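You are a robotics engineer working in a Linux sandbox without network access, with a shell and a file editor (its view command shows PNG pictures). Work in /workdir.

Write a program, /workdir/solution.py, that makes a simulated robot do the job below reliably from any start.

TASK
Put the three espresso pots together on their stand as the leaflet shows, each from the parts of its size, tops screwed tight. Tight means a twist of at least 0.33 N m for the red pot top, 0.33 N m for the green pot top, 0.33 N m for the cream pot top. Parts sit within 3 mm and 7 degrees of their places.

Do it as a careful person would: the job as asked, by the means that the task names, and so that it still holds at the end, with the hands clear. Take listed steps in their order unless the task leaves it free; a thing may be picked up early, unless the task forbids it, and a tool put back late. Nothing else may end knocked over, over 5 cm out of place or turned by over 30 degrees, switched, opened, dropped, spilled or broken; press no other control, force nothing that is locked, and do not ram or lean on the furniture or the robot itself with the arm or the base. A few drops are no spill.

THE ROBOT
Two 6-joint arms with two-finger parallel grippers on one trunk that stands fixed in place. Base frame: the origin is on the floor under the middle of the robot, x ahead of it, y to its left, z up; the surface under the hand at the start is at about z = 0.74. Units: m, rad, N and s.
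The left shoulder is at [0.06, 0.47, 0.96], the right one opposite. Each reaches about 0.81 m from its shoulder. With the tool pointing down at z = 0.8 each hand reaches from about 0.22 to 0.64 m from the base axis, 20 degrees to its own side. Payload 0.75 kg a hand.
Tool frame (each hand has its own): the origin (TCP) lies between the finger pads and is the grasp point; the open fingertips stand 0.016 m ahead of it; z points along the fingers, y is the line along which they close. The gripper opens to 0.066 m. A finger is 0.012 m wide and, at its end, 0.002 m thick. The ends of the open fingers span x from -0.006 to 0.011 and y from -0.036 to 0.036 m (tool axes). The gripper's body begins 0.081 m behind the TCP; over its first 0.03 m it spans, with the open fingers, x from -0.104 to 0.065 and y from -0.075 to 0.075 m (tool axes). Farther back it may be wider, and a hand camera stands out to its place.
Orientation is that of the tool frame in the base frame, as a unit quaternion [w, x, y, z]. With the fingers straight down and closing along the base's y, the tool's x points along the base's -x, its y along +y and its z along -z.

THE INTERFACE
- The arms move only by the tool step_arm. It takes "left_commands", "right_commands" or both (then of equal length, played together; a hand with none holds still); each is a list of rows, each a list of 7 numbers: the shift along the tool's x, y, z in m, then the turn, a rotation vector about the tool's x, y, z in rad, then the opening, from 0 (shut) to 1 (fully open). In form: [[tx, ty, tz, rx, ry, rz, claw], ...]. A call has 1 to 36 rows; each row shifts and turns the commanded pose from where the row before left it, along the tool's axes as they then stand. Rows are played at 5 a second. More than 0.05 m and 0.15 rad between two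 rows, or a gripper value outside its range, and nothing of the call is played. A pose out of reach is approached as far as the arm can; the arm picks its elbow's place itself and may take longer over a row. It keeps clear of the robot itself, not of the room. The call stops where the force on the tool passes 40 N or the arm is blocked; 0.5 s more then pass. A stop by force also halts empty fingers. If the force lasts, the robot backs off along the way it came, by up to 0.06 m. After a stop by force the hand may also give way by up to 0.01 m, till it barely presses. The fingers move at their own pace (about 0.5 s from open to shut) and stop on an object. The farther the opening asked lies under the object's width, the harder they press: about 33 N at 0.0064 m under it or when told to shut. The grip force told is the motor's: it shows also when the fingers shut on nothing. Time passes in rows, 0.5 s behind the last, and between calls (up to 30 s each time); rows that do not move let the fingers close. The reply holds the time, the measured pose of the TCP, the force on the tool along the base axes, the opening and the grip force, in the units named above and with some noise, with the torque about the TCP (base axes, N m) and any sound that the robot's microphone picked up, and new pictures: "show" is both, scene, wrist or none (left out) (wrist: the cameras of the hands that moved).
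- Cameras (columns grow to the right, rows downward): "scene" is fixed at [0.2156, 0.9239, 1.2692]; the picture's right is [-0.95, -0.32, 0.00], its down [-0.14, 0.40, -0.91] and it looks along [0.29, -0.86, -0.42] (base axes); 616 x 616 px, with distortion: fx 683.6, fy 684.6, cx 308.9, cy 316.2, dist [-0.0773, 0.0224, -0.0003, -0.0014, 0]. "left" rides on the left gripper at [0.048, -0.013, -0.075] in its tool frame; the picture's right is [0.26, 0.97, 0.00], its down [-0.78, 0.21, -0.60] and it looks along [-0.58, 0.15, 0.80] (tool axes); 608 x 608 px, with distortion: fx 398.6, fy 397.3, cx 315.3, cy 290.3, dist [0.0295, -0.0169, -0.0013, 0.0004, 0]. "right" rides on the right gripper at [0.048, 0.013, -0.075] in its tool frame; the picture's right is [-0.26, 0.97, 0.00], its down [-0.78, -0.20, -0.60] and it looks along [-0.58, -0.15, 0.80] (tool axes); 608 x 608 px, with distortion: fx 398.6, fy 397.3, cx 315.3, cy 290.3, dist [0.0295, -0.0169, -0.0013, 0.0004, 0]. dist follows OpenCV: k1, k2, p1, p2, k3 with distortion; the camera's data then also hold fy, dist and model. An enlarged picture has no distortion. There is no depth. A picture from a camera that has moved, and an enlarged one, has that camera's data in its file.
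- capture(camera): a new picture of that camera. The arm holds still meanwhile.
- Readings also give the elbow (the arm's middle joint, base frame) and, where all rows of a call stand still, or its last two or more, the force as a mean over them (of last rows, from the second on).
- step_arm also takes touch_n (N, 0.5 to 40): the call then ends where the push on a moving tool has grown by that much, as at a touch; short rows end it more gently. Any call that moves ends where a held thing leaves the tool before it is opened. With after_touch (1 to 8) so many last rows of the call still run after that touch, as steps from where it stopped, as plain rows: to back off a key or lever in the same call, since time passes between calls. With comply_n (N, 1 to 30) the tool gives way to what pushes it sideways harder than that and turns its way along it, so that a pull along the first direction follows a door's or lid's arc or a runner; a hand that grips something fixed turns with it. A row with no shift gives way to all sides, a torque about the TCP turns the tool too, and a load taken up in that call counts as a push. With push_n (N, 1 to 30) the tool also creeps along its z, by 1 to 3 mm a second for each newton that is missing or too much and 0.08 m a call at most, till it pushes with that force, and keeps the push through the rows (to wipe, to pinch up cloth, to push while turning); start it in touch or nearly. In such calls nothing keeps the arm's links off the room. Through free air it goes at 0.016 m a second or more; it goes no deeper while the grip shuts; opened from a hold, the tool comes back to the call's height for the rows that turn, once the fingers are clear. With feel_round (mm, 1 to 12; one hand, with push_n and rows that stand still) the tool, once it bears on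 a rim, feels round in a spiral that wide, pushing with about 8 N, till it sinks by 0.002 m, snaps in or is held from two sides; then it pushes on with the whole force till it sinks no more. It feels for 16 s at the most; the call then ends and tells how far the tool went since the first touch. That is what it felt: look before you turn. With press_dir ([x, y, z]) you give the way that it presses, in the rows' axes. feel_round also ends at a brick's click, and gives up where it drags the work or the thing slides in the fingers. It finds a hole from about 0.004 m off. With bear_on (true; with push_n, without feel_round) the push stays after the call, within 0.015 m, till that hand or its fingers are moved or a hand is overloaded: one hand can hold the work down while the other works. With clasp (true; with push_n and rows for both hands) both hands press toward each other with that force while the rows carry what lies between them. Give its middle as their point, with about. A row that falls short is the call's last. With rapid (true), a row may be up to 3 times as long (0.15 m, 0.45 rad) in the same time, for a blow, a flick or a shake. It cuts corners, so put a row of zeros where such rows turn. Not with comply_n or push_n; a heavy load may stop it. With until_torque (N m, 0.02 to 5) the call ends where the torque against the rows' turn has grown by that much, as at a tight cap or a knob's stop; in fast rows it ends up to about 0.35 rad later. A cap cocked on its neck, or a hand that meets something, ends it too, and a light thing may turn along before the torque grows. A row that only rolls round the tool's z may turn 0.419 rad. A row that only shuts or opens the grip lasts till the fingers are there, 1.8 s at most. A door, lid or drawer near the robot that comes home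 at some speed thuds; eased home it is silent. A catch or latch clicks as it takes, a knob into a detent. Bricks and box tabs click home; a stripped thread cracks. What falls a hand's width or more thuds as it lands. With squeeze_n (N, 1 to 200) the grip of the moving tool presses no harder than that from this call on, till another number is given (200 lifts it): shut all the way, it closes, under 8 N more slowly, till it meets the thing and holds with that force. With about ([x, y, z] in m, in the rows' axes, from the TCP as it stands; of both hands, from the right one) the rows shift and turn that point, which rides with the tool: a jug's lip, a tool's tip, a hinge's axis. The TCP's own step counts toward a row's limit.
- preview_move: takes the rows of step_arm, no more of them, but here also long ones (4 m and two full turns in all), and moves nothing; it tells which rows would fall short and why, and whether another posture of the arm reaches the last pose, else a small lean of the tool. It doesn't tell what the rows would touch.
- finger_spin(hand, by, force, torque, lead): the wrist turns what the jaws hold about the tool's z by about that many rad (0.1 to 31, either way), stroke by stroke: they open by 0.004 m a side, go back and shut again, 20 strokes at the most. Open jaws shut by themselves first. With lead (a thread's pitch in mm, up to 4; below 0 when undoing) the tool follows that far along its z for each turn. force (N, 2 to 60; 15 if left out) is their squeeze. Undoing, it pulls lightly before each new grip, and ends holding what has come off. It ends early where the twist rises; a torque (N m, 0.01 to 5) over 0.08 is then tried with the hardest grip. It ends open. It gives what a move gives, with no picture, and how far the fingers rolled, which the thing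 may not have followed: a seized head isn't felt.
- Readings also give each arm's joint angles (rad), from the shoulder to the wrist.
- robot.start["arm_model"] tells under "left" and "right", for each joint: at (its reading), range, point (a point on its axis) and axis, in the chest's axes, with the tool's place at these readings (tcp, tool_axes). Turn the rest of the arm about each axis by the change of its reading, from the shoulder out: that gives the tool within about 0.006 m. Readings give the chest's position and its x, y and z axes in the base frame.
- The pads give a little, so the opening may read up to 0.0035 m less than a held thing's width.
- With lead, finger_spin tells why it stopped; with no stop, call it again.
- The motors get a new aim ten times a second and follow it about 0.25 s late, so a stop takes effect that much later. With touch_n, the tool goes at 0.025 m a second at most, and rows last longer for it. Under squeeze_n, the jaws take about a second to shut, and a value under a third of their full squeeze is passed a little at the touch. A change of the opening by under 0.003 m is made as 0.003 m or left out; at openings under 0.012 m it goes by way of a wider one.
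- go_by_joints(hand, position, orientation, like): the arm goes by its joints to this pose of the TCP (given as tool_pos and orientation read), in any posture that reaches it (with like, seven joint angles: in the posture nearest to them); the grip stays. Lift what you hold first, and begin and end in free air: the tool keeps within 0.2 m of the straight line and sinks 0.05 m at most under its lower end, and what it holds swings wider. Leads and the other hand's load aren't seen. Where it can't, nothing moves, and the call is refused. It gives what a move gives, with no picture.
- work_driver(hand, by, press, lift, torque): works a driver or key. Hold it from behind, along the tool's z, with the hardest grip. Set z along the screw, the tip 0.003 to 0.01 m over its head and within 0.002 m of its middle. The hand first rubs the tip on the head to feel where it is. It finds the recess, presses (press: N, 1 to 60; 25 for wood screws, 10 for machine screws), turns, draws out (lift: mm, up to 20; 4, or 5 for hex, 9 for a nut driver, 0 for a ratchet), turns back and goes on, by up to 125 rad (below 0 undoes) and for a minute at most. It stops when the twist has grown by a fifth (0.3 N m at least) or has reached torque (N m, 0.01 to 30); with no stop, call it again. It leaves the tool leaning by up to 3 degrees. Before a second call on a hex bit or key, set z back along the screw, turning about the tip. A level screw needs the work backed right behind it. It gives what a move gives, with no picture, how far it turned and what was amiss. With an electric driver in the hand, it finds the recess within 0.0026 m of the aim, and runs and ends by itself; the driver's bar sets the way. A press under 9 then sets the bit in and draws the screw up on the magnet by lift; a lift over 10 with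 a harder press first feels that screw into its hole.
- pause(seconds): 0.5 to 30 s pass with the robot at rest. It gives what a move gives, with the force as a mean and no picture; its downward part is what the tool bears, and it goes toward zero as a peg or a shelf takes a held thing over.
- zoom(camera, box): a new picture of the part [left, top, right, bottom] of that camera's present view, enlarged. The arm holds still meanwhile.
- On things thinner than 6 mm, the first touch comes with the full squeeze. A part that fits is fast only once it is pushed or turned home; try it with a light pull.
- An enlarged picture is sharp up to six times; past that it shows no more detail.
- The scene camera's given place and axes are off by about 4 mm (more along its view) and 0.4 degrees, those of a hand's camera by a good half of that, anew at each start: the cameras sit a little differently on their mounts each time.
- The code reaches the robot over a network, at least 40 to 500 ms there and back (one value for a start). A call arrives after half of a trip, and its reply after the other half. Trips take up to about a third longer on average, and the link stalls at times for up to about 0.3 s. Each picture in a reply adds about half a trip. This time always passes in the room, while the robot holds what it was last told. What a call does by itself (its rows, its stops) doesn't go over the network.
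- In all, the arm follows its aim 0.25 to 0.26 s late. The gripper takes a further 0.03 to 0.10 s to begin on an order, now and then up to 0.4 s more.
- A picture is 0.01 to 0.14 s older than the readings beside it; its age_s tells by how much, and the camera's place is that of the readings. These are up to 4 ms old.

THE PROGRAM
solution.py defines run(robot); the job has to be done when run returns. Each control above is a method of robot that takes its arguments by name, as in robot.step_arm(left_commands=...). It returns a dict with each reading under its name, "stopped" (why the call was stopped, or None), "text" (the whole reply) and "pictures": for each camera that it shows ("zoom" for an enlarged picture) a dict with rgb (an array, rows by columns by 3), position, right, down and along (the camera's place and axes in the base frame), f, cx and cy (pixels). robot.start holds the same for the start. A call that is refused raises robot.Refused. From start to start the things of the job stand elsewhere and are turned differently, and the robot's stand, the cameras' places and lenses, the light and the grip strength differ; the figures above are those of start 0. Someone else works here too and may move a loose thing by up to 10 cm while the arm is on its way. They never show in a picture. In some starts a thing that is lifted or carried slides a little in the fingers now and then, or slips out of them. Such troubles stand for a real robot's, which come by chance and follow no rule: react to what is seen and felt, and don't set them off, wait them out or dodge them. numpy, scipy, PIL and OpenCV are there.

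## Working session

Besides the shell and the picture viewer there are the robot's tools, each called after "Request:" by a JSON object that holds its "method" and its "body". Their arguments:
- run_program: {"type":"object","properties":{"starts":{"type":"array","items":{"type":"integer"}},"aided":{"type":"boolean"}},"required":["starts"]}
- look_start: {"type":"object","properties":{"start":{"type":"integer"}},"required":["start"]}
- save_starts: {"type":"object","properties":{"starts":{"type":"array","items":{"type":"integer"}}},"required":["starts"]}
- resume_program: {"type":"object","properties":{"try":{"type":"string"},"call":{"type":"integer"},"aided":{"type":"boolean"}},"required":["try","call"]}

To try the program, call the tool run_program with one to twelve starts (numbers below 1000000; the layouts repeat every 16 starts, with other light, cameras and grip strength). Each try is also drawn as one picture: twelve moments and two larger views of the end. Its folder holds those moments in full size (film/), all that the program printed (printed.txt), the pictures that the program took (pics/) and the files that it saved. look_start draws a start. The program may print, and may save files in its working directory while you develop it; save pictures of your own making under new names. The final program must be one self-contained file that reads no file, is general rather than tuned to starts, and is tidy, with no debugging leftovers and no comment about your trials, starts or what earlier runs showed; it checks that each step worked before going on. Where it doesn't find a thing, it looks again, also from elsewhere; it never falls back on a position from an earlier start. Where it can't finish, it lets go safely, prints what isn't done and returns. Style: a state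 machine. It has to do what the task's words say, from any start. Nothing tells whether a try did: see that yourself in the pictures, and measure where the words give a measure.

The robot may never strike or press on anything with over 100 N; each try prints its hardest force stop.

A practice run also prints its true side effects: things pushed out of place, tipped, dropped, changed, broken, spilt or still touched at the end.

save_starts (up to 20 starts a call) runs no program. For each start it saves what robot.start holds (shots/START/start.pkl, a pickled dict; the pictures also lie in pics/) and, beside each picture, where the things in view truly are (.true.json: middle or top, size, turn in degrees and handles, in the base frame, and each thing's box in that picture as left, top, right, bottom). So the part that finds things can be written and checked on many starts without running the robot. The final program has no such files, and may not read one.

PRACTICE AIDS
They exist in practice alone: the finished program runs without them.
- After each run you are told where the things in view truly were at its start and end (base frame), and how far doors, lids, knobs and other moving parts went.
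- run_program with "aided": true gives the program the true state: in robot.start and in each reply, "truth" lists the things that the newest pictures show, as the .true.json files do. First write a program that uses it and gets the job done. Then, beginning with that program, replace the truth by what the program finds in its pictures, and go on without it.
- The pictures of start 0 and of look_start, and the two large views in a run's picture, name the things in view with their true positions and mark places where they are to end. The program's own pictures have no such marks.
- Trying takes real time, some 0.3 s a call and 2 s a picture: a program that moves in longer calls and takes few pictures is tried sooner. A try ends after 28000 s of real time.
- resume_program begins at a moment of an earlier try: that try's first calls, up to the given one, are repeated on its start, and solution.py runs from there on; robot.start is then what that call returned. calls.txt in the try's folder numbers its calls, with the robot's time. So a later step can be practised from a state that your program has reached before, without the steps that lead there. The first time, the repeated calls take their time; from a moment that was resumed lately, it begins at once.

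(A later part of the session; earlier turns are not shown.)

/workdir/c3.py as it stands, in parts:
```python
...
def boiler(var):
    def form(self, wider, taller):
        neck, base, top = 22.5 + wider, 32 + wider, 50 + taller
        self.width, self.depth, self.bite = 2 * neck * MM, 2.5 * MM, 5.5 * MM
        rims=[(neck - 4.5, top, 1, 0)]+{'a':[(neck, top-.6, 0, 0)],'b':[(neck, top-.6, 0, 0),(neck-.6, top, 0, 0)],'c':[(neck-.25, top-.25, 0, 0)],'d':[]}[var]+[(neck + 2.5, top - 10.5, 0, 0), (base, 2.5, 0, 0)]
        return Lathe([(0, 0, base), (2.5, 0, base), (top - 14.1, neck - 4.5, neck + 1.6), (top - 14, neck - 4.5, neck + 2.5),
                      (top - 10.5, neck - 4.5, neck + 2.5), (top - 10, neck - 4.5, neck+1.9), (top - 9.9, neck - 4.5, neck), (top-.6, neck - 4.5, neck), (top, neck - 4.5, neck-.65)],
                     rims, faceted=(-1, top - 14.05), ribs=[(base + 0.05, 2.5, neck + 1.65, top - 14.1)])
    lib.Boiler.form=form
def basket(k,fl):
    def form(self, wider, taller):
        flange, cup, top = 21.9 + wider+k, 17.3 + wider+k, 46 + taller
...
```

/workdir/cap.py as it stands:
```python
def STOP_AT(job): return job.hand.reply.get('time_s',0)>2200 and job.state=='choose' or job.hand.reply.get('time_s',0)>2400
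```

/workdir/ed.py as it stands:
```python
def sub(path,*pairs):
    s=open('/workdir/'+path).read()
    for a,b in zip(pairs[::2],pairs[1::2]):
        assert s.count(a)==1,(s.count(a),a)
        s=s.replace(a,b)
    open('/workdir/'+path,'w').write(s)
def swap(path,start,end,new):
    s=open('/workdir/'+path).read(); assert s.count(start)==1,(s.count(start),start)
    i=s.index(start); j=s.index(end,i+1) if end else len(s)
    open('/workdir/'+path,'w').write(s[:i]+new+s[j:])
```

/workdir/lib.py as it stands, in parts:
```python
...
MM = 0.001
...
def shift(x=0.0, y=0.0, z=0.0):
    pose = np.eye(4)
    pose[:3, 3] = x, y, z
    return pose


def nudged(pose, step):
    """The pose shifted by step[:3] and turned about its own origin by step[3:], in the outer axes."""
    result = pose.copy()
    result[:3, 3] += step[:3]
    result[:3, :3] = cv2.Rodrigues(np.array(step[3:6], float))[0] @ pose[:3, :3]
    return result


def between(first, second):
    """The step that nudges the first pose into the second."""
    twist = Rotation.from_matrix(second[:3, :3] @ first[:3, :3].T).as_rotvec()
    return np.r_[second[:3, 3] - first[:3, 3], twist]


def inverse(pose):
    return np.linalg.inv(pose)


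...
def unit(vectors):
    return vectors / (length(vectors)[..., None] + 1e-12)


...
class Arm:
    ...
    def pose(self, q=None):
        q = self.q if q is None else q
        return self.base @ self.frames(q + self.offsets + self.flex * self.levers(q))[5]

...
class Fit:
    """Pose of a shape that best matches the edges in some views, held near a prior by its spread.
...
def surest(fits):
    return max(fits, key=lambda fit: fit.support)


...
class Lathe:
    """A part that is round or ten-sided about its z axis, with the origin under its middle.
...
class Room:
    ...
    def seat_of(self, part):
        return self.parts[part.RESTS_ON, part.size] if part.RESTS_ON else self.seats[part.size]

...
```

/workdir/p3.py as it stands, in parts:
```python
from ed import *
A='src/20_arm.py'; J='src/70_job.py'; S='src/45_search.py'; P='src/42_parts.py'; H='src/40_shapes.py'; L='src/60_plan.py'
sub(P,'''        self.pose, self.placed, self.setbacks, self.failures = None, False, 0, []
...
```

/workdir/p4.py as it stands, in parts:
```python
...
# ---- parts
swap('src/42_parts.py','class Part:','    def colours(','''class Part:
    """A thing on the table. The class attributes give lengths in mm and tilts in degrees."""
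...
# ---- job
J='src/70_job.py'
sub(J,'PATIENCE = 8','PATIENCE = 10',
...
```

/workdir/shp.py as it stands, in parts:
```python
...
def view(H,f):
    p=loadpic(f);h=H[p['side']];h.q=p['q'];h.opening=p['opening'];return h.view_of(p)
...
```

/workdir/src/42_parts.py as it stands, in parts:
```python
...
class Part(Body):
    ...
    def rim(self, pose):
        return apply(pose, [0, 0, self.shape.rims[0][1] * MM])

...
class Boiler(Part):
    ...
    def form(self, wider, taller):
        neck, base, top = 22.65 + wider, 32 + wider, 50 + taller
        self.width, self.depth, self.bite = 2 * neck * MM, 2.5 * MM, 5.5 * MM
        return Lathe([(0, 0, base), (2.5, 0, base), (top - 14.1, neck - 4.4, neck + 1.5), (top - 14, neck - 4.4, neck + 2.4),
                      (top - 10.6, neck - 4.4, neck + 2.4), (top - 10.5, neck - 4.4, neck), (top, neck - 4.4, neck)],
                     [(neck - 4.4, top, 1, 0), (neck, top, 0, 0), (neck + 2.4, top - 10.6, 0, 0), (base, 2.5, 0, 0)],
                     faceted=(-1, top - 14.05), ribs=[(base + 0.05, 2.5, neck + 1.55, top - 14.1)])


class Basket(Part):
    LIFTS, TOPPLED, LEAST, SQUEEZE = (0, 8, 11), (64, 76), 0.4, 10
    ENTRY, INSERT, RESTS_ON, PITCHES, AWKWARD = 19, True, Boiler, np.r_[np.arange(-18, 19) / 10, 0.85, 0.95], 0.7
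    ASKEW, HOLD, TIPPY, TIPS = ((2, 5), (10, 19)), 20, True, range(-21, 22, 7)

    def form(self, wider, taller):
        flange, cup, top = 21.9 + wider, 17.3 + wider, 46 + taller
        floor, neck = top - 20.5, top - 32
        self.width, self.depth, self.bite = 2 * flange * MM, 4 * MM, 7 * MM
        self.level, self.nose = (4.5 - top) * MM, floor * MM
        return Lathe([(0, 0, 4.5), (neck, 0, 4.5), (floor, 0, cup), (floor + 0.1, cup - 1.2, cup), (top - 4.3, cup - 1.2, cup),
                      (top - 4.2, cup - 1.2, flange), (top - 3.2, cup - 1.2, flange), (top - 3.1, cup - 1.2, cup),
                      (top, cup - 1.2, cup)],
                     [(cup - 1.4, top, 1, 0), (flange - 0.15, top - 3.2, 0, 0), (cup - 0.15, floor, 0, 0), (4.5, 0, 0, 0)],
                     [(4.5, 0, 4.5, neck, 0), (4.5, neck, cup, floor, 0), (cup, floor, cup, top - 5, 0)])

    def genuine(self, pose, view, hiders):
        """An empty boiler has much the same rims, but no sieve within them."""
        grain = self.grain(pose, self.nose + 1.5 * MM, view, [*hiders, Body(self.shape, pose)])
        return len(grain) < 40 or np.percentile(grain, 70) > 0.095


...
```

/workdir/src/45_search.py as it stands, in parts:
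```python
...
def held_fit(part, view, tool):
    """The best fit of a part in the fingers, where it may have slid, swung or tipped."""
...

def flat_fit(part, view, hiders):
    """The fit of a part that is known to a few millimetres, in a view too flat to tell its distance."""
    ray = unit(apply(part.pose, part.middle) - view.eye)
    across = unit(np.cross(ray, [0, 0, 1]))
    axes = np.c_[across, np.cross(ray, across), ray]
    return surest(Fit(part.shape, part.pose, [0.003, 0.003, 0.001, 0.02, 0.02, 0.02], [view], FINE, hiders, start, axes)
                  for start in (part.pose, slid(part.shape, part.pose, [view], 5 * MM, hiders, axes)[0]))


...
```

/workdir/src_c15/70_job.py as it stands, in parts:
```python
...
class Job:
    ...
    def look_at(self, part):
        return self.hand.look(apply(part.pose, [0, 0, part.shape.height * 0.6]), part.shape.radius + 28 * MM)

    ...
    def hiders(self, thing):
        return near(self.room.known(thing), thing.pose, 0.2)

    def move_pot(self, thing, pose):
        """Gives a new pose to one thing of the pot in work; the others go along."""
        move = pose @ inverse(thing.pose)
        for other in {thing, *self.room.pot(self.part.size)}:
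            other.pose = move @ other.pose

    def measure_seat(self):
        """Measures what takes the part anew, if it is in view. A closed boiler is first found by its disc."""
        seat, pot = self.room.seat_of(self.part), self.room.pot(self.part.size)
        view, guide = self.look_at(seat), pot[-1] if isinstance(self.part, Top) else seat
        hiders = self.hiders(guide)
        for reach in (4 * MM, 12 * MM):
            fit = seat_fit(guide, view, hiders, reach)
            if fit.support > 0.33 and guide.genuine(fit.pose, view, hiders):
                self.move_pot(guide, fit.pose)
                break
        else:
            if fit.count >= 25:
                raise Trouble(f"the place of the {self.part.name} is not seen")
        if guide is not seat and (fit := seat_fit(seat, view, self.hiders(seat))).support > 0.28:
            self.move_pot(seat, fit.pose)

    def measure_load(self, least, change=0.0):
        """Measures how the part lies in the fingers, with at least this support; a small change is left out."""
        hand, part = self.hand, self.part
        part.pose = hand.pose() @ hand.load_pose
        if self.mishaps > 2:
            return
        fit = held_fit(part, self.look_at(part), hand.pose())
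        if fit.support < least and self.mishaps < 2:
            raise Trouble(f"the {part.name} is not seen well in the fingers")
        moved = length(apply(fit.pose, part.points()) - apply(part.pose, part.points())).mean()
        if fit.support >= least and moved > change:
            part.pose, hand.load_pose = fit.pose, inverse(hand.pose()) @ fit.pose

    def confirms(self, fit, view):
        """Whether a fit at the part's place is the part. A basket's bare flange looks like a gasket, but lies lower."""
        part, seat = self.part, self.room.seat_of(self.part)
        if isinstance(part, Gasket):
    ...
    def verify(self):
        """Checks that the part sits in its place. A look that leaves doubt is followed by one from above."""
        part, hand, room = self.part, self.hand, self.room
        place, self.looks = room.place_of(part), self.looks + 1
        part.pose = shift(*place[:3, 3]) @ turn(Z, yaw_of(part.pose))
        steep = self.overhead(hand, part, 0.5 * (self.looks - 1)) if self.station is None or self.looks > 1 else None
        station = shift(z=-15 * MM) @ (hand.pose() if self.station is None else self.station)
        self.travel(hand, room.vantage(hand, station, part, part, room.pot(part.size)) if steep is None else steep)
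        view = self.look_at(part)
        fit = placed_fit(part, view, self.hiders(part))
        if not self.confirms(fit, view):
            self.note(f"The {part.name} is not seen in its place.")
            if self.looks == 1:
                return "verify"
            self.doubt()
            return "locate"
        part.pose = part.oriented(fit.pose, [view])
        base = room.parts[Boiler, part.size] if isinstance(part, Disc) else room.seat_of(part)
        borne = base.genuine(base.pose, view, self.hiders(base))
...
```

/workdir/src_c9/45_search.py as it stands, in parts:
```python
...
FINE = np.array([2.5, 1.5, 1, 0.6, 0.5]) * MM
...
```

```bash
cd /workdir; python3 - <<'E'
from ed import *
swap('src/42_parts.py','''        neck, base, top = 22.65 + wider, 32 + wider, 50 + taller''','''

class Basket''','''        neck, base, top = 22.5 + wider, 32 + wider, 50 + taller
        bore, collar = neck - 4.5, neck + 2.5
        self.width, self.depth, self.bite = (2 * neck + 0.3) * MM, 2.5 * MM, 5.5 * MM
        return Lathe([(0, 0, base), (2.5, 0, base), (top - 14.1, bore, neck + 1.6), (top - 14, bore, collar),
                      (top - 10.5, bore, collar), (top - 10, bore, collar - 0.6), (top - 9.9, bore, neck),
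                      (top - 0.6, bore, neck), (top, bore, neck - 0.65)],
                     [(bore, top, 1, 0), (neck, top - 0.6, 0, 0), (collar, top - 10.5, 0, 0), (base, 2.5, 0, 0)],
                     faceted=(-1, top - 14.05), ribs=[(base + 0.05, 2.5, neck + 1.65, top - 14.1)])
''')
swap('src/42_parts.py','''        flange, cup, top = 21.9 + wider''','''
    def genuine(self, pose, view, hiders):
        """An empty''','''        flange, cup, top = 21.75 + wider, 17.25 + wider, 46 + taller
        bore, floor, neck = cup - 1.3, top - 20.1, top - 32
        self.width, self.depth, self.bite = 2 * flange * MM, 4 * MM, 7 * MM
        self.level, self.nose = (4 - top) * MM, floor * MM
        return Lathe([(0, 0, 4.5), (neck, 0, 4.5), (floor, 0, cup), (floor + 0.1, bore, cup), (top - 4.1, bore, cup - 0.1),
                      (top - 4, bore, flange), (top - 3.1, bore, flange), (top - 3, bore, cup - 0.1), (top, bore, cup - 0.1)],
                     [(cup - 1.55, top, 1, 0), (flange - 0.2, top - 3.1, 0, 0), (cup, floor, 0, 0), (4.5, 0, 0, 0)],
                     [(4.5, 0, 4.5, neck, 0), (4.5, neck, cup, floor, 0), (cup, floor, cup, top - 5, 0)])
''')
sub('src/45_search.py','''def flat_fit(part, view, hiders):''','''def ranged_fit(part, view, hiders):
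    """The fit of a level part whose distance is told by its size in the picture, more than by its known height."""
    ray = unit(part.rim(part.pose) - view.eye)
    return surest(Fit(part.shape, part.pose, [0.003, 0.003, 0.0015, 0.002, 0.002, 0.02], [view], FINE[2:], hiders,
                      shift(*ray * farther * MM) @ part.pose) for farther in (-3, -1.5, 0, 1.5, 3))


def flat_fit(part, view, hiders):''')
sub('src/70_job.py','''            self.move_pot(seat, fit.pose)

    def measure_load(self, least, change=0.0):''','''            self.move_pot(seat, fit.pose)
        self.range_seat(view, 1.0)

    def range_seat(self, view, share):
        """A basket has the least play in its place: its boiler's pose is corrected by this share of a finer fit."""
        if isinstance(self.part, Basket) and self.way.final:
            seat = self.room.seat_of(self.part)
            fit = ranged_fit(seat, view, self.hiders(seat))
            if fit.support > 0.33 and fit.count > 40:
                self.move_pot(seat, nudged(seat.pose, share * between(seat.pose, fit.pose)))

    def measure_load(self, least, change=0.0):''','''        fit = held_fit(part, self.look_at(part), hand.pose())
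''','''        view = self.look_at(part)
        fit = held_fit(part, view, hand.pose())
''','''            part.pose, hand.load_pose = fit.pose, inverse(hand.pose()) @ fit.pose

''','''            part.pose, hand.load_pose = fit.pose, inverse(hand.pose()) @ fit.pose
        if change:
            self.range_seat(view, 0.5)

''')
E
./build.sh dev.py cap.py; cat v3.py | head -60
```

```text
from ds import *
import lib,collections,time
lib.print=lambda *a:None
for kind in sys.argv[1:]:
  C=collections.Counter(); t0=time.time()
  for d in cases('verify',kind):
    j=jobof(d); e,t=trel(d,j); p=j.part; room=j.room
    if e is None: continue
    for q in room.pot(p.size)[1:]:
        if q.INSERT: q.pose=room.place_of(q)
    v=viewof(d['run'],d['ns'][0]); j.pinches=0; j.travel=lambda *a:None; j.look_at=lambda *a:v; room.vantage=lambda *a:None
    j.__dict__.setdefault('station',j.hand.pose()); j.overhead=lambda *a:1; steep=j.station is None or j.looks>0
    place=room.place_of(p); nxt=j.verify(); m=(p.pose-place)[:3,3]*1e3
    if kind=='Disc': e[:2]=(d['T'][tname(p)][0]-d['T'][tname(room.parts[Boiler,p.size])][0])[:2]*1e3
    good=length(e[:2])<3 and e[2]<1.2 and t<=2
    r='ok' if p.placed else nxt; C[good,r]+=1
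    if good!=p.placed or not good: print(tag(d),'s%d'%p.size,'steep' if steep else '     ','T %5.1f %5.1f t%-3d'%(length(e[:2]),e[2],t),'F %4.1f %5.1f t%.1f'%(length(m[:2]),m[2],tilt_of(p.pose)/DEG),'good' if good else 'bad ',r,flush=True)
  print(kind,dict(C),'%.0f s'%(time.time()-t0))
```

```bash
cd /workdir; ls; wc src/*; cat src/10_base.py src/20_arm.py
```

```text
__pycache__
an.py
b1.py
b2.pkl
b2.py
b3.py
b4.pkl
b4.py
b5.py
b6.py
b7.pkl
b7.py
b8.py
b9.py
bias.py
both.sh
build.sh
c1.pkl
c1.py
c2.pkl
c2.py
c3.py
c4.py
cal2.py
cal3.pkl
cal3.py
cap.py
ck.py
dev.py
devlib.py
dry.py
ds.pkl
ds.py
dv.py
e1.py
e2.py
e3.py
e4.py
e5.py
e_hook.py
e_top.py
ed.py
exp.py
expl.py
fing.py
fitstand.py
fo.py
fs2.py
h1.py
h2.py
h3.py
h4.py
h5.py
h6.py
hy.py
kin.py
l9.py
lag.pkl
lag0.py
lag1.py
lag2.py
leans.py
lib.py
ly.pkl
m0.py
mock.py
mon.sh
mont.py
mv.py
p1.py
p2.py
p3.py
p4.py
pics
pl.pkl
pl.py
pl2.py
q1.py
quant.py
runs
s1.py
s2.py
s3.py
s83.py
sec.py
shapefit.py
shots
shp.py
side.py
solution.py
src
src_c10
src_c11
src_c12
src_c13
src_c14
src_c15
src_c7
src_c9
st.py
st2.py
stand0.pkl
stand1.pkl
start0
stiff.py
sv.py
t_a.py
t_ang.py
t_bas.py
t_bas2.py
t_cov.py
t_cup.py
t_dbg.py
t_find.py
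t_g.py
t_gz.py
t_han.py
t_leaf.py
t_lf2.py
t_lid.py
t_loc.py
t_ly.py
t_ly2.py
t_ly3.py
t_mem.py
t_mint.py
t_mos.py
t_no.py
t_plan.py
t_rank.py
t_ring.py
t_s43.py
t_show.py
t_stand.py
t_str.py
t_sv.py
t_sv2.py
t_sv3.py
t_top.py
t_tum.py
t_ver.py
t_ver2.py
t_wall.py
t_why.py
th.py
tp.pkl
tp.py
tp2.py
tq.py
truth.py
v
v1.py
v2.py
v3.py
v4.py
v5.py
v6.py
vis.py
wb.pkl
wb.py
wb2.py
wb3.py
zs.py
    88    320   2273 src/10_base.py
   259   1623  13281 src/20_arm.py
   184   1203   9492 src/30_vision.py
   156   1082   7833 src/40_shapes.py
   312   2571  17627 src/42_parts.py
   340   2591  19715 src/45_search.py
   109    613   5419 src/50_hand.py
   208   1691  13194 src/60_plan.py
   570   3435  30049 src/70_job.py
  2226  15129 118883 total
import itertools
from collections import namedtuple

import cv2
import numpy as np
from scipy import fft, special
from scipy.spatial.transform import Rotation

MM = 0.001
DEG = np.pi / 180
X, Y, Z = 0, 1, 2
TABLE = 0.74
BOARD = TABLE + 8 * MM


class Trouble(Exception):
    """A step did not have the outcome that it should have."""


# ---------------------------------------------------------------- geometry

def turn(axis, angle):
    """Pose (4 x 4) turned about a coordinate axis; an array of angles gives an array of poses."""
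    angle = np.asarray(angle, float)
    pose = np.zeros(angle.shape + (4, 4)) + np.eye(4)
    i, j = (axis + 1) % 3, (axis + 2) % 3
    pose[..., i, i] = pose[..., j, j] = np.cos(angle)
    pose[..., j, i] = np.sin(angle)
    pose[..., i, j] = -np.sin(angle)
    return pose


def shift(x=0.0, y=0.0, z=0.0):
    pose = np.eye(4)
    pose[:3, 3] = x, y, z
    return pose


def nudged(pose, step):
    """The pose shifted by step[:3] and turned about its own origin by step[3:], in the outer axes."""
    result = pose.copy()
    result[:3, 3] += step[:3]
    result[:3, :3] = cv2.Rodrigues(np.array(step[3:6], float))[0] @ pose[:3, :3]
    return result


def between(first, second):
    """The step that nudges the first pose into the second."""
    twist = Rotation.from_matrix(second[:3, :3] @ first[:3, :3].T).as_rotvec()
    return np.r_[second[:3, 3] - first[:3, 3], twist]


def inverse(pose):
    return np.linalg.inv(pose)


def apply(pose, points):
    return np.asarray(points) @ np.swapaxes(pose[..., :3, :3], -1, -2) + (
        pose[..., None, :3, 3] if pose.ndim > 2 else pose[:3, 3])


def length(vectors):
    return np.linalg.norm(vectors, axis=-1)


def unit(vectors):
    return vectors / (length(vectors)[..., None] + 1e-12)


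def wrapped(angle, period=2 * np.pi):
    return (angle + period / 2) % period - period / 2


def tilt_of(pose):
    return np.arccos(np.clip(pose[2, 2], -1, 1))


def lying(pose):
    return tilt_of(pose) > 45 * DEG


def yaw_of(pose):
    return np.arctan2(pose[1, 0] - pose[0, 1], pose[0, 0] + pose[1, 1])


def tool_down(heading, lean=0.0):
    """Tool pose with the fingers down, leant toward the heading and closing across it."""
    return turn(Z, heading) @ turn(Y, np.pi - lean)


# ---------------------------------------------------------------- the arms

UPPER_ARM, FOREARM, HAND, ELBOW_BEND = 0.3059, 0.3001, 0.1998, 0.196
FULL_OPENING = 66 * MM
REAL_JOINTS = [0, 1, 3, 4, 5, 6]
JOINT_RANGE = np.array([[-3.0, -1.7, 0.5, -2.95, 0.17, -3.0], [3.0, 1.205, 3.0, 2.95, 2.14, 3.0]])
LAG = np.array([[-2, 0, -7, -1, -5, -2], [2, 6, 1, 1, -1, 2]]) * 1e-3
SHOULDER_LAG_PER_LEVER = np.array([-0.09, -0.025])
STIFFNESS = np.array([170, 275, 280, 75, 75, 14.0])
STEP_DOUBT = np.array([1.2, 1.5, 2.5, 2, 2.5, 3]) * 1e-3
REVERSAL_DOUBT = np.array([1.6, 9, 4, 2.2, 3.2, 3.5]) * 1e-3


class Arm:
    """Kinematics of one arm, and moves that allow for the sag and friction of its soft joints.

    Joint vectors are as the motors read them. Poses are true ones: they include the joint
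    offsets, the flex and the base's misplacement that the calibration has found.
    """

    def __init__(self, robot, side):
        self.robot, self.side = robot, side
        self.mirror = -1 if side == "left" else 1
        self.signs = np.array([self.mirror, 1, 1, self.mirror, 1, self.mirror])
        start = robot.start
        self.shoulder = np.add(start["arm_model"][side]["point"][1], start["chest position"])
        self.offsets, self.flex, self.base = np.zeros(6), np.zeros(6), np.eye(4)
        self.trim = np.zeros(6)
        self.rising = np.ones(6, bool)
        self.claw = 1.0
        self.read(start)
        self.aim, self.lately = self.q.copy(), self.q
        tool = self.frames(self.q)[5]
        self.mount = inverse(tool) @ camera_pose(start["pictures"][side])

    def frames(self, q):
        """The frame of each joint; the last is the tool's."""
        q = np.asarray(q)
        waist = shift(*self.shoulder) @ turn(Z, q[..., 0])
        upper = waist @ turn(Y, q[..., 1] + ELBOW_BEND)
        fore = upper @ shift(z=UPPER_ARM) @ turn(Y, q[..., 2] - ELBOW_BEND)
        roll = fore @ shift(z=FOREARM) @ turn(Z, q[..., 3])
        wrist = roll @ turn(Y, q[..., 4])
        return waist, upper, fore, roll, wrist, wrist @ shift(z=HAND) @ turn(Z, q[..., 5])

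    def jacobian(self, q, point=(0, 0, 0)):
        """Motion of a point of the tool, and the tool's turn, per radian of each joint."""
        frames = self.frames(q)
        tip = (frames[5] @ shift(*point))[..., :3, 3]
        axes = np.stack([f[..., :3, k] for f, k in zip(frames, (Z, Y, Y, Z, Y, Z))], -2)
        levers = tip[..., None, :] - np.stack([f[..., :3, 3] for f in frames], -2)
        return np.swapaxes(np.concatenate([np.cross(axes, levers), axes], -1), -1, -2)

    def levers(self, q):
        return -self.jacobian(q)[..., 2, :]

    def pose(self, q=None):
        q = self.q if q is None else q
        return self.base @ self.frames(q + self.offsets + self.flex * self.levers(q))[5]

    def solve(self, pose):
        """Joint angles of an ideal arm for a tool pose; NaN where it is out of reach."""
        wrist = pose[..., :3, 3] - HAND * pose[..., :3, 2] - self.shoulder
        waist = np.arctan2(wrist[..., 1], wrist[..., 0])
        out, up = np.hypot(wrist[..., 0], wrist[..., 1]), wrist[..., 2]
        cosine = (out ** 2 + up ** 2 - UPPER_ARM ** 2 - FOREARM ** 2) / (2 * UPPER_ARM * FOREARM)
        bend = np.arccos(np.where(np.abs(cosine) < 1, cosine, np.nan))
        upper = np.arctan2(out, up) - np.arctan2(FOREARM * np.sin(bend), UPPER_ARM + FOREARM * np.cos(bend))
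        m = turn(Y, -upper - bend) @ turn(Z, -waist) @ pose
        return np.stack([waist, upper - ELBOW_BEND, bend + ELBOW_BEND,
                         np.arctan2(m[..., 1, 2], m[..., 0, 2]), np.arccos(np.clip(m[..., 2, 2], -1, 1)),
                         np.arctan2(m[..., 2, 1], -m[..., 2, 0])], -1)

    def joints(self, pose):
        """The readings at which the tool truly has this pose."""
        q = self.solve(inverse(self.base) @ pose) - self.offsets
        return q - self.flex * self.levers(q)

    def margin(self, q):
        """How far joint vectors stay within the usable range; negative if they do not."""
        return np.nan_to_num(np.minimum(q - JOINT_RANGE[0], JOINT_RANGE[1] - q).min(-1), nan=-1.0)

    def read(self, reply):
        """Takes in the readings of a reply; the finely given TCP refines the coarse joint angles."""
        q = np.array(reply[self.side + "_joint angles"])[REAL_JOINTS] * self.signs
        slope = self.jacobian(q)[:3]
        miss = reply[self.side + "_tool_pos"] - self.frames(q)[5][:3, 3]
        self.q = q + slope.T @ np.linalg.solve(slope @ slope.T + 0.03 * np.eye(3), miss)
        self.opening, self.force = reply[self.side + "_opening"], length(reply[self.side + "_force"])
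        self.twist = reply[self.side + "_wrist_torque"][Z]
        self.reply = reply
        return reply

    def lag(self, q, rising):
        """How far the command has to lead the joints while each of them rises or falls."""
        lag = np.where(rising, LAG[1], LAG[0])
        lag[1] += SHOULDER_LAG_PER_LEVER[int(rising[1])] * self.levers(q)[1]
        return lag

    def at_ease(self):
        """The command that keeps the arm where it is without a push."""
        return self.q + (self.lag(self.q, np.ones(6, bool)) + self.lag(self.q, np.zeros(6, bool))) / 2

    def rows(self, aims, claw):
        """Rows for step_arm that take the commanded pose through these joint vectors."""
        rows = []
        poses = self.frames(np.vstack([self.aim, aims]))[5]
        for last, pose in zip(poses, poses[1:]):
            step = between(last, pose)
            count = int(max(length(step[:3]) / 0.049, length(step[3:]) / 0.148)) + 1
            for k in range(count):
                axes = nudged(last, step * k / count)[:3, :3]
                rows.append([*(step[:3] @ axes / count), *(step[3:] @ axes / count), claw])
        self.aim = np.array(aims[-1])
        return np.array(rows).tolist()

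    def send(self, aims, **options):
        rows = self.rows(aims, self.claw)
        for first in range(0, len(rows), 36):
            command = {self.side + "_commands": rows[first:first + 36]}
            reply = self.read(self.robot.step_arm(**command, **options))
            self.lately = aims[max(length(aims - self.q).argmin() - 3, 0)]
            if reply["stopped"]:
                self.aim, self.trim, self.rising[1] = self.q.copy(), np.zeros(6), True
                raise Trouble(f"the {self.side} arm was stopped: {reply['stopped']}")
        return reply

    def synchronise(self):
        """Makes the commanded pose known again by sending the arm to where it already is."""
        self.aim = self.at_ease()
        pose = self.frames(self.aim)[5]
        x, y, z, w = Rotation.from_matrix(pose[:3, :3]).as_quat()
        self.read(self.robot.go_by_joints(hand=self.side, position=pose[:3, 3].tolist(), orientation=[w, x, y, z],
                                          like=self.reply[self.side + "_joint angles"]))

    def paced(self, path, speed):
        """One joint vector a row along the path, with a gentle start and end."""
        poses = self.frames(path)[5]
        turned = length(np.diff(poses[:, :3, :3], axis=0).reshape(-1, 9)) / np.sqrt(2)
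        cost = np.max([length(np.diff(poses[:, :3, 3], axis=0)) / 0.04, turned / 0.125,
                       np.abs(np.diff(path, axis=0)).max(1) / 0.2], axis=0) / speed
        cost = np.r_[0, np.cumsum(cost + 1e-9)]
        count = int(np.ceil(cost[-1] + 1.4))
        steps = np.minimum(np.minimum(np.arange(count), np.arange(count)[::-1]) + 1.0, 2.5)
        moments = np.cumsum(steps) / steps.sum() * cost[-1]
        return np.stack([np.interp(moments, cost, column) for column in path.T], 1)

    def order(self, q, point=(0, 0, 0), push=0):
        """The command that holds the arm at q while a point of the tool pushes down with so many newtons."""
        return q + self.lag(q, self.rising) + self.trim - push * self.jacobian(q, point)[Z] / STIFFNESS

    def follow(self, path, speed=1.0, rest=0, point=(0, 0, 0), push=0):
        """Moves along a path of joint vectors. After a rest in free air, the lag that is left trims the next move."""
        if self.margin(path[1:]).min() < -0.04:
            raise Trouble(f"a pose is out of the {self.side} arm's reach")
        points = self.paced(path, speed)
        aims = []
        for step, q in zip(np.diff(np.vstack([path[0], points]), axis=0), points):
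            self.rising = np.where(np.abs(step) > 3e-4, step > 0, self.rising)
            self.trim = self.trim * np.exp(-np.abs(step).max() / 0.2)
            aims.append(self.order(q, point, push))
        self.send(aims + aims[-1:] * rest)
        if rest and not push:
            self.learn_trim()

    def press(self, q, point, pushes, opening):
        """Stays at q, sets the fingers, and pushes down with each force in turn."""
        self.open_to(opening)
        self.send([self.order(q, point, push) for push in pushes])

    def learn_trim(self):
        self.trim = np.clip(self.aim - self.q - self.lag(self.q, self.rising), -0.025, 0.025)

    def straight(self, *poses):
        """Joint path along straight lines from the present pose through the poses."""
        corners = [self.pose(), *poses]
        return self.joints(np.array([corners[0]] + [
            nudged(a, between(a, b) * share) for a, b in zip(corners, corners[1:]) for share in np.linspace(0.1, 1, 10)]))

    def glide(self, *poses, **options):
        self.follow(self.straight(*poses), **options)

    def withdraw(self, step, speed=0.4):
        """Shifts the tool by a step, or as much of it as the arm can."""
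        path = self.straight(shift(*step) @ self.pose())
        able = np.cumprod(self.margin(path[1:]) > -0.04).sum()
        if able:
            self.follow(path[:able + 1], speed)

    def miss(self, pose, point):
        """The step that takes a point of the tool to where this pose has it."""
        return between(self.pose() @ shift(*point), pose @ shift(*point))

    def inch(self, step, point, scale):
        """A small step of a point of the tool, by the joints that are the least likely to stick or jump."""
        slope, wanted = self.jacobian(self.q, point) / scale[:, None], step / scale
        best, least = np.zeros(6), np.inf
        for chosen in map(np.array, itertools.product((False, True), repeat=6)):
            if chosen.any():
                change = np.zeros(6)
                change[chosen] = np.linalg.lstsq(slope[:, chosen], wanted, rcond=None)[0]
                doubt = np.where((change > 0) == self.rising, STEP_DOUBT, REVERSAL_DOUBT) + 0.1 * np.abs(change)
                cost = np.sum((wanted - slope @ change) ** 2) + 0.5 * np.sum((doubt * length(slope.T))[chosen] ** 2)
                if cost < least:
                    best, least = change, cost
        rising = np.where(best != 0, best > 0, self.rising)
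        aim = self.aim + best + self.lag(self.q, rising) - self.lag(self.q, self.rising)
        self.rising = rising
        self.send([aim])

    def held_up(self):
        """Whether the command lies so far under the tool that something must be in its way."""
        return (self.frames(self.q + self.lag(self.q, self.rising))[5] - self.frames(self.aim)[5])[Z, 3] > 11 * MM

    def settle(self, pose, point=(0, 0, 0), across=0.4 * MM, along=0.7 * MM, tries=8, lifting=True):
        """Inches through free air until a point of the tool is where this pose has it; less strictly with each try."""
        scale = np.array([across, across, along, 0.025, 0.025, 0.05])
        for count in range(tries + 1):
            miss = self.miss(pose, point)
            miss[Z] = miss[Z] if lifting else min(miss[Z], 1 * MM)
            close = abs(miss[Z]) < along and max(length(miss[:2]) / across, *np.abs(miss / scale)[3:]) < 1 + 0.06 * count
            if count and self.held_up():
                self.send([self.at_ease()])
                return close
            if close or count == tries:
                self.learn_trim()
                return close
            self.inch(miss, point, scale)

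    def sink(self, pose, point, stride=3 * MM):
        """Lowers a point of the tool straight toward its place, and ends its push. False if it is held up on the way."""
        scale = np.array([0.4 * MM, 0.4 * MM, 1 * MM, 0.03, 0.03, 0.06])
        owed = 0.0
        while True:
            miss = self.miss(pose, point)
            if miss[Z] > -0.5 * MM or owed > (6.5 if miss[Z] < -2 * MM else 2.5) * MM:
                break
            step = min(stride, 1 * MM - miss[Z])
            self.inch(np.r_[miss[:2], -step, miss[3:]], point, scale)
            owed = max(0.0, 0.9 * owed + step - (self.miss(pose, point)[Z] - miss[Z]))
        if owed > 1.5 * MM:
            self.send([self.at_ease()])
        return self.miss(pose, point)[Z] > -4.2 * MM

    def open_to(self, opening):
        """Sets the opening that the fingers take with the next move."""
        self.claw = float(np.clip(opening / FULL_OPENING, 0, 1))

    def grip(self, opening, rest=0, **options):
        self.open_to(opening)
        return self.send([self.aim] * (1 + rest), **options)


def camera_pose(picture):
    pose = shift(*picture["position"])
    pose[:3, :3] = Rotation.from_matrix(np.array([picture[k] for k in ("right", "down", "along")]).T).as_matrix()
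    return pose
```

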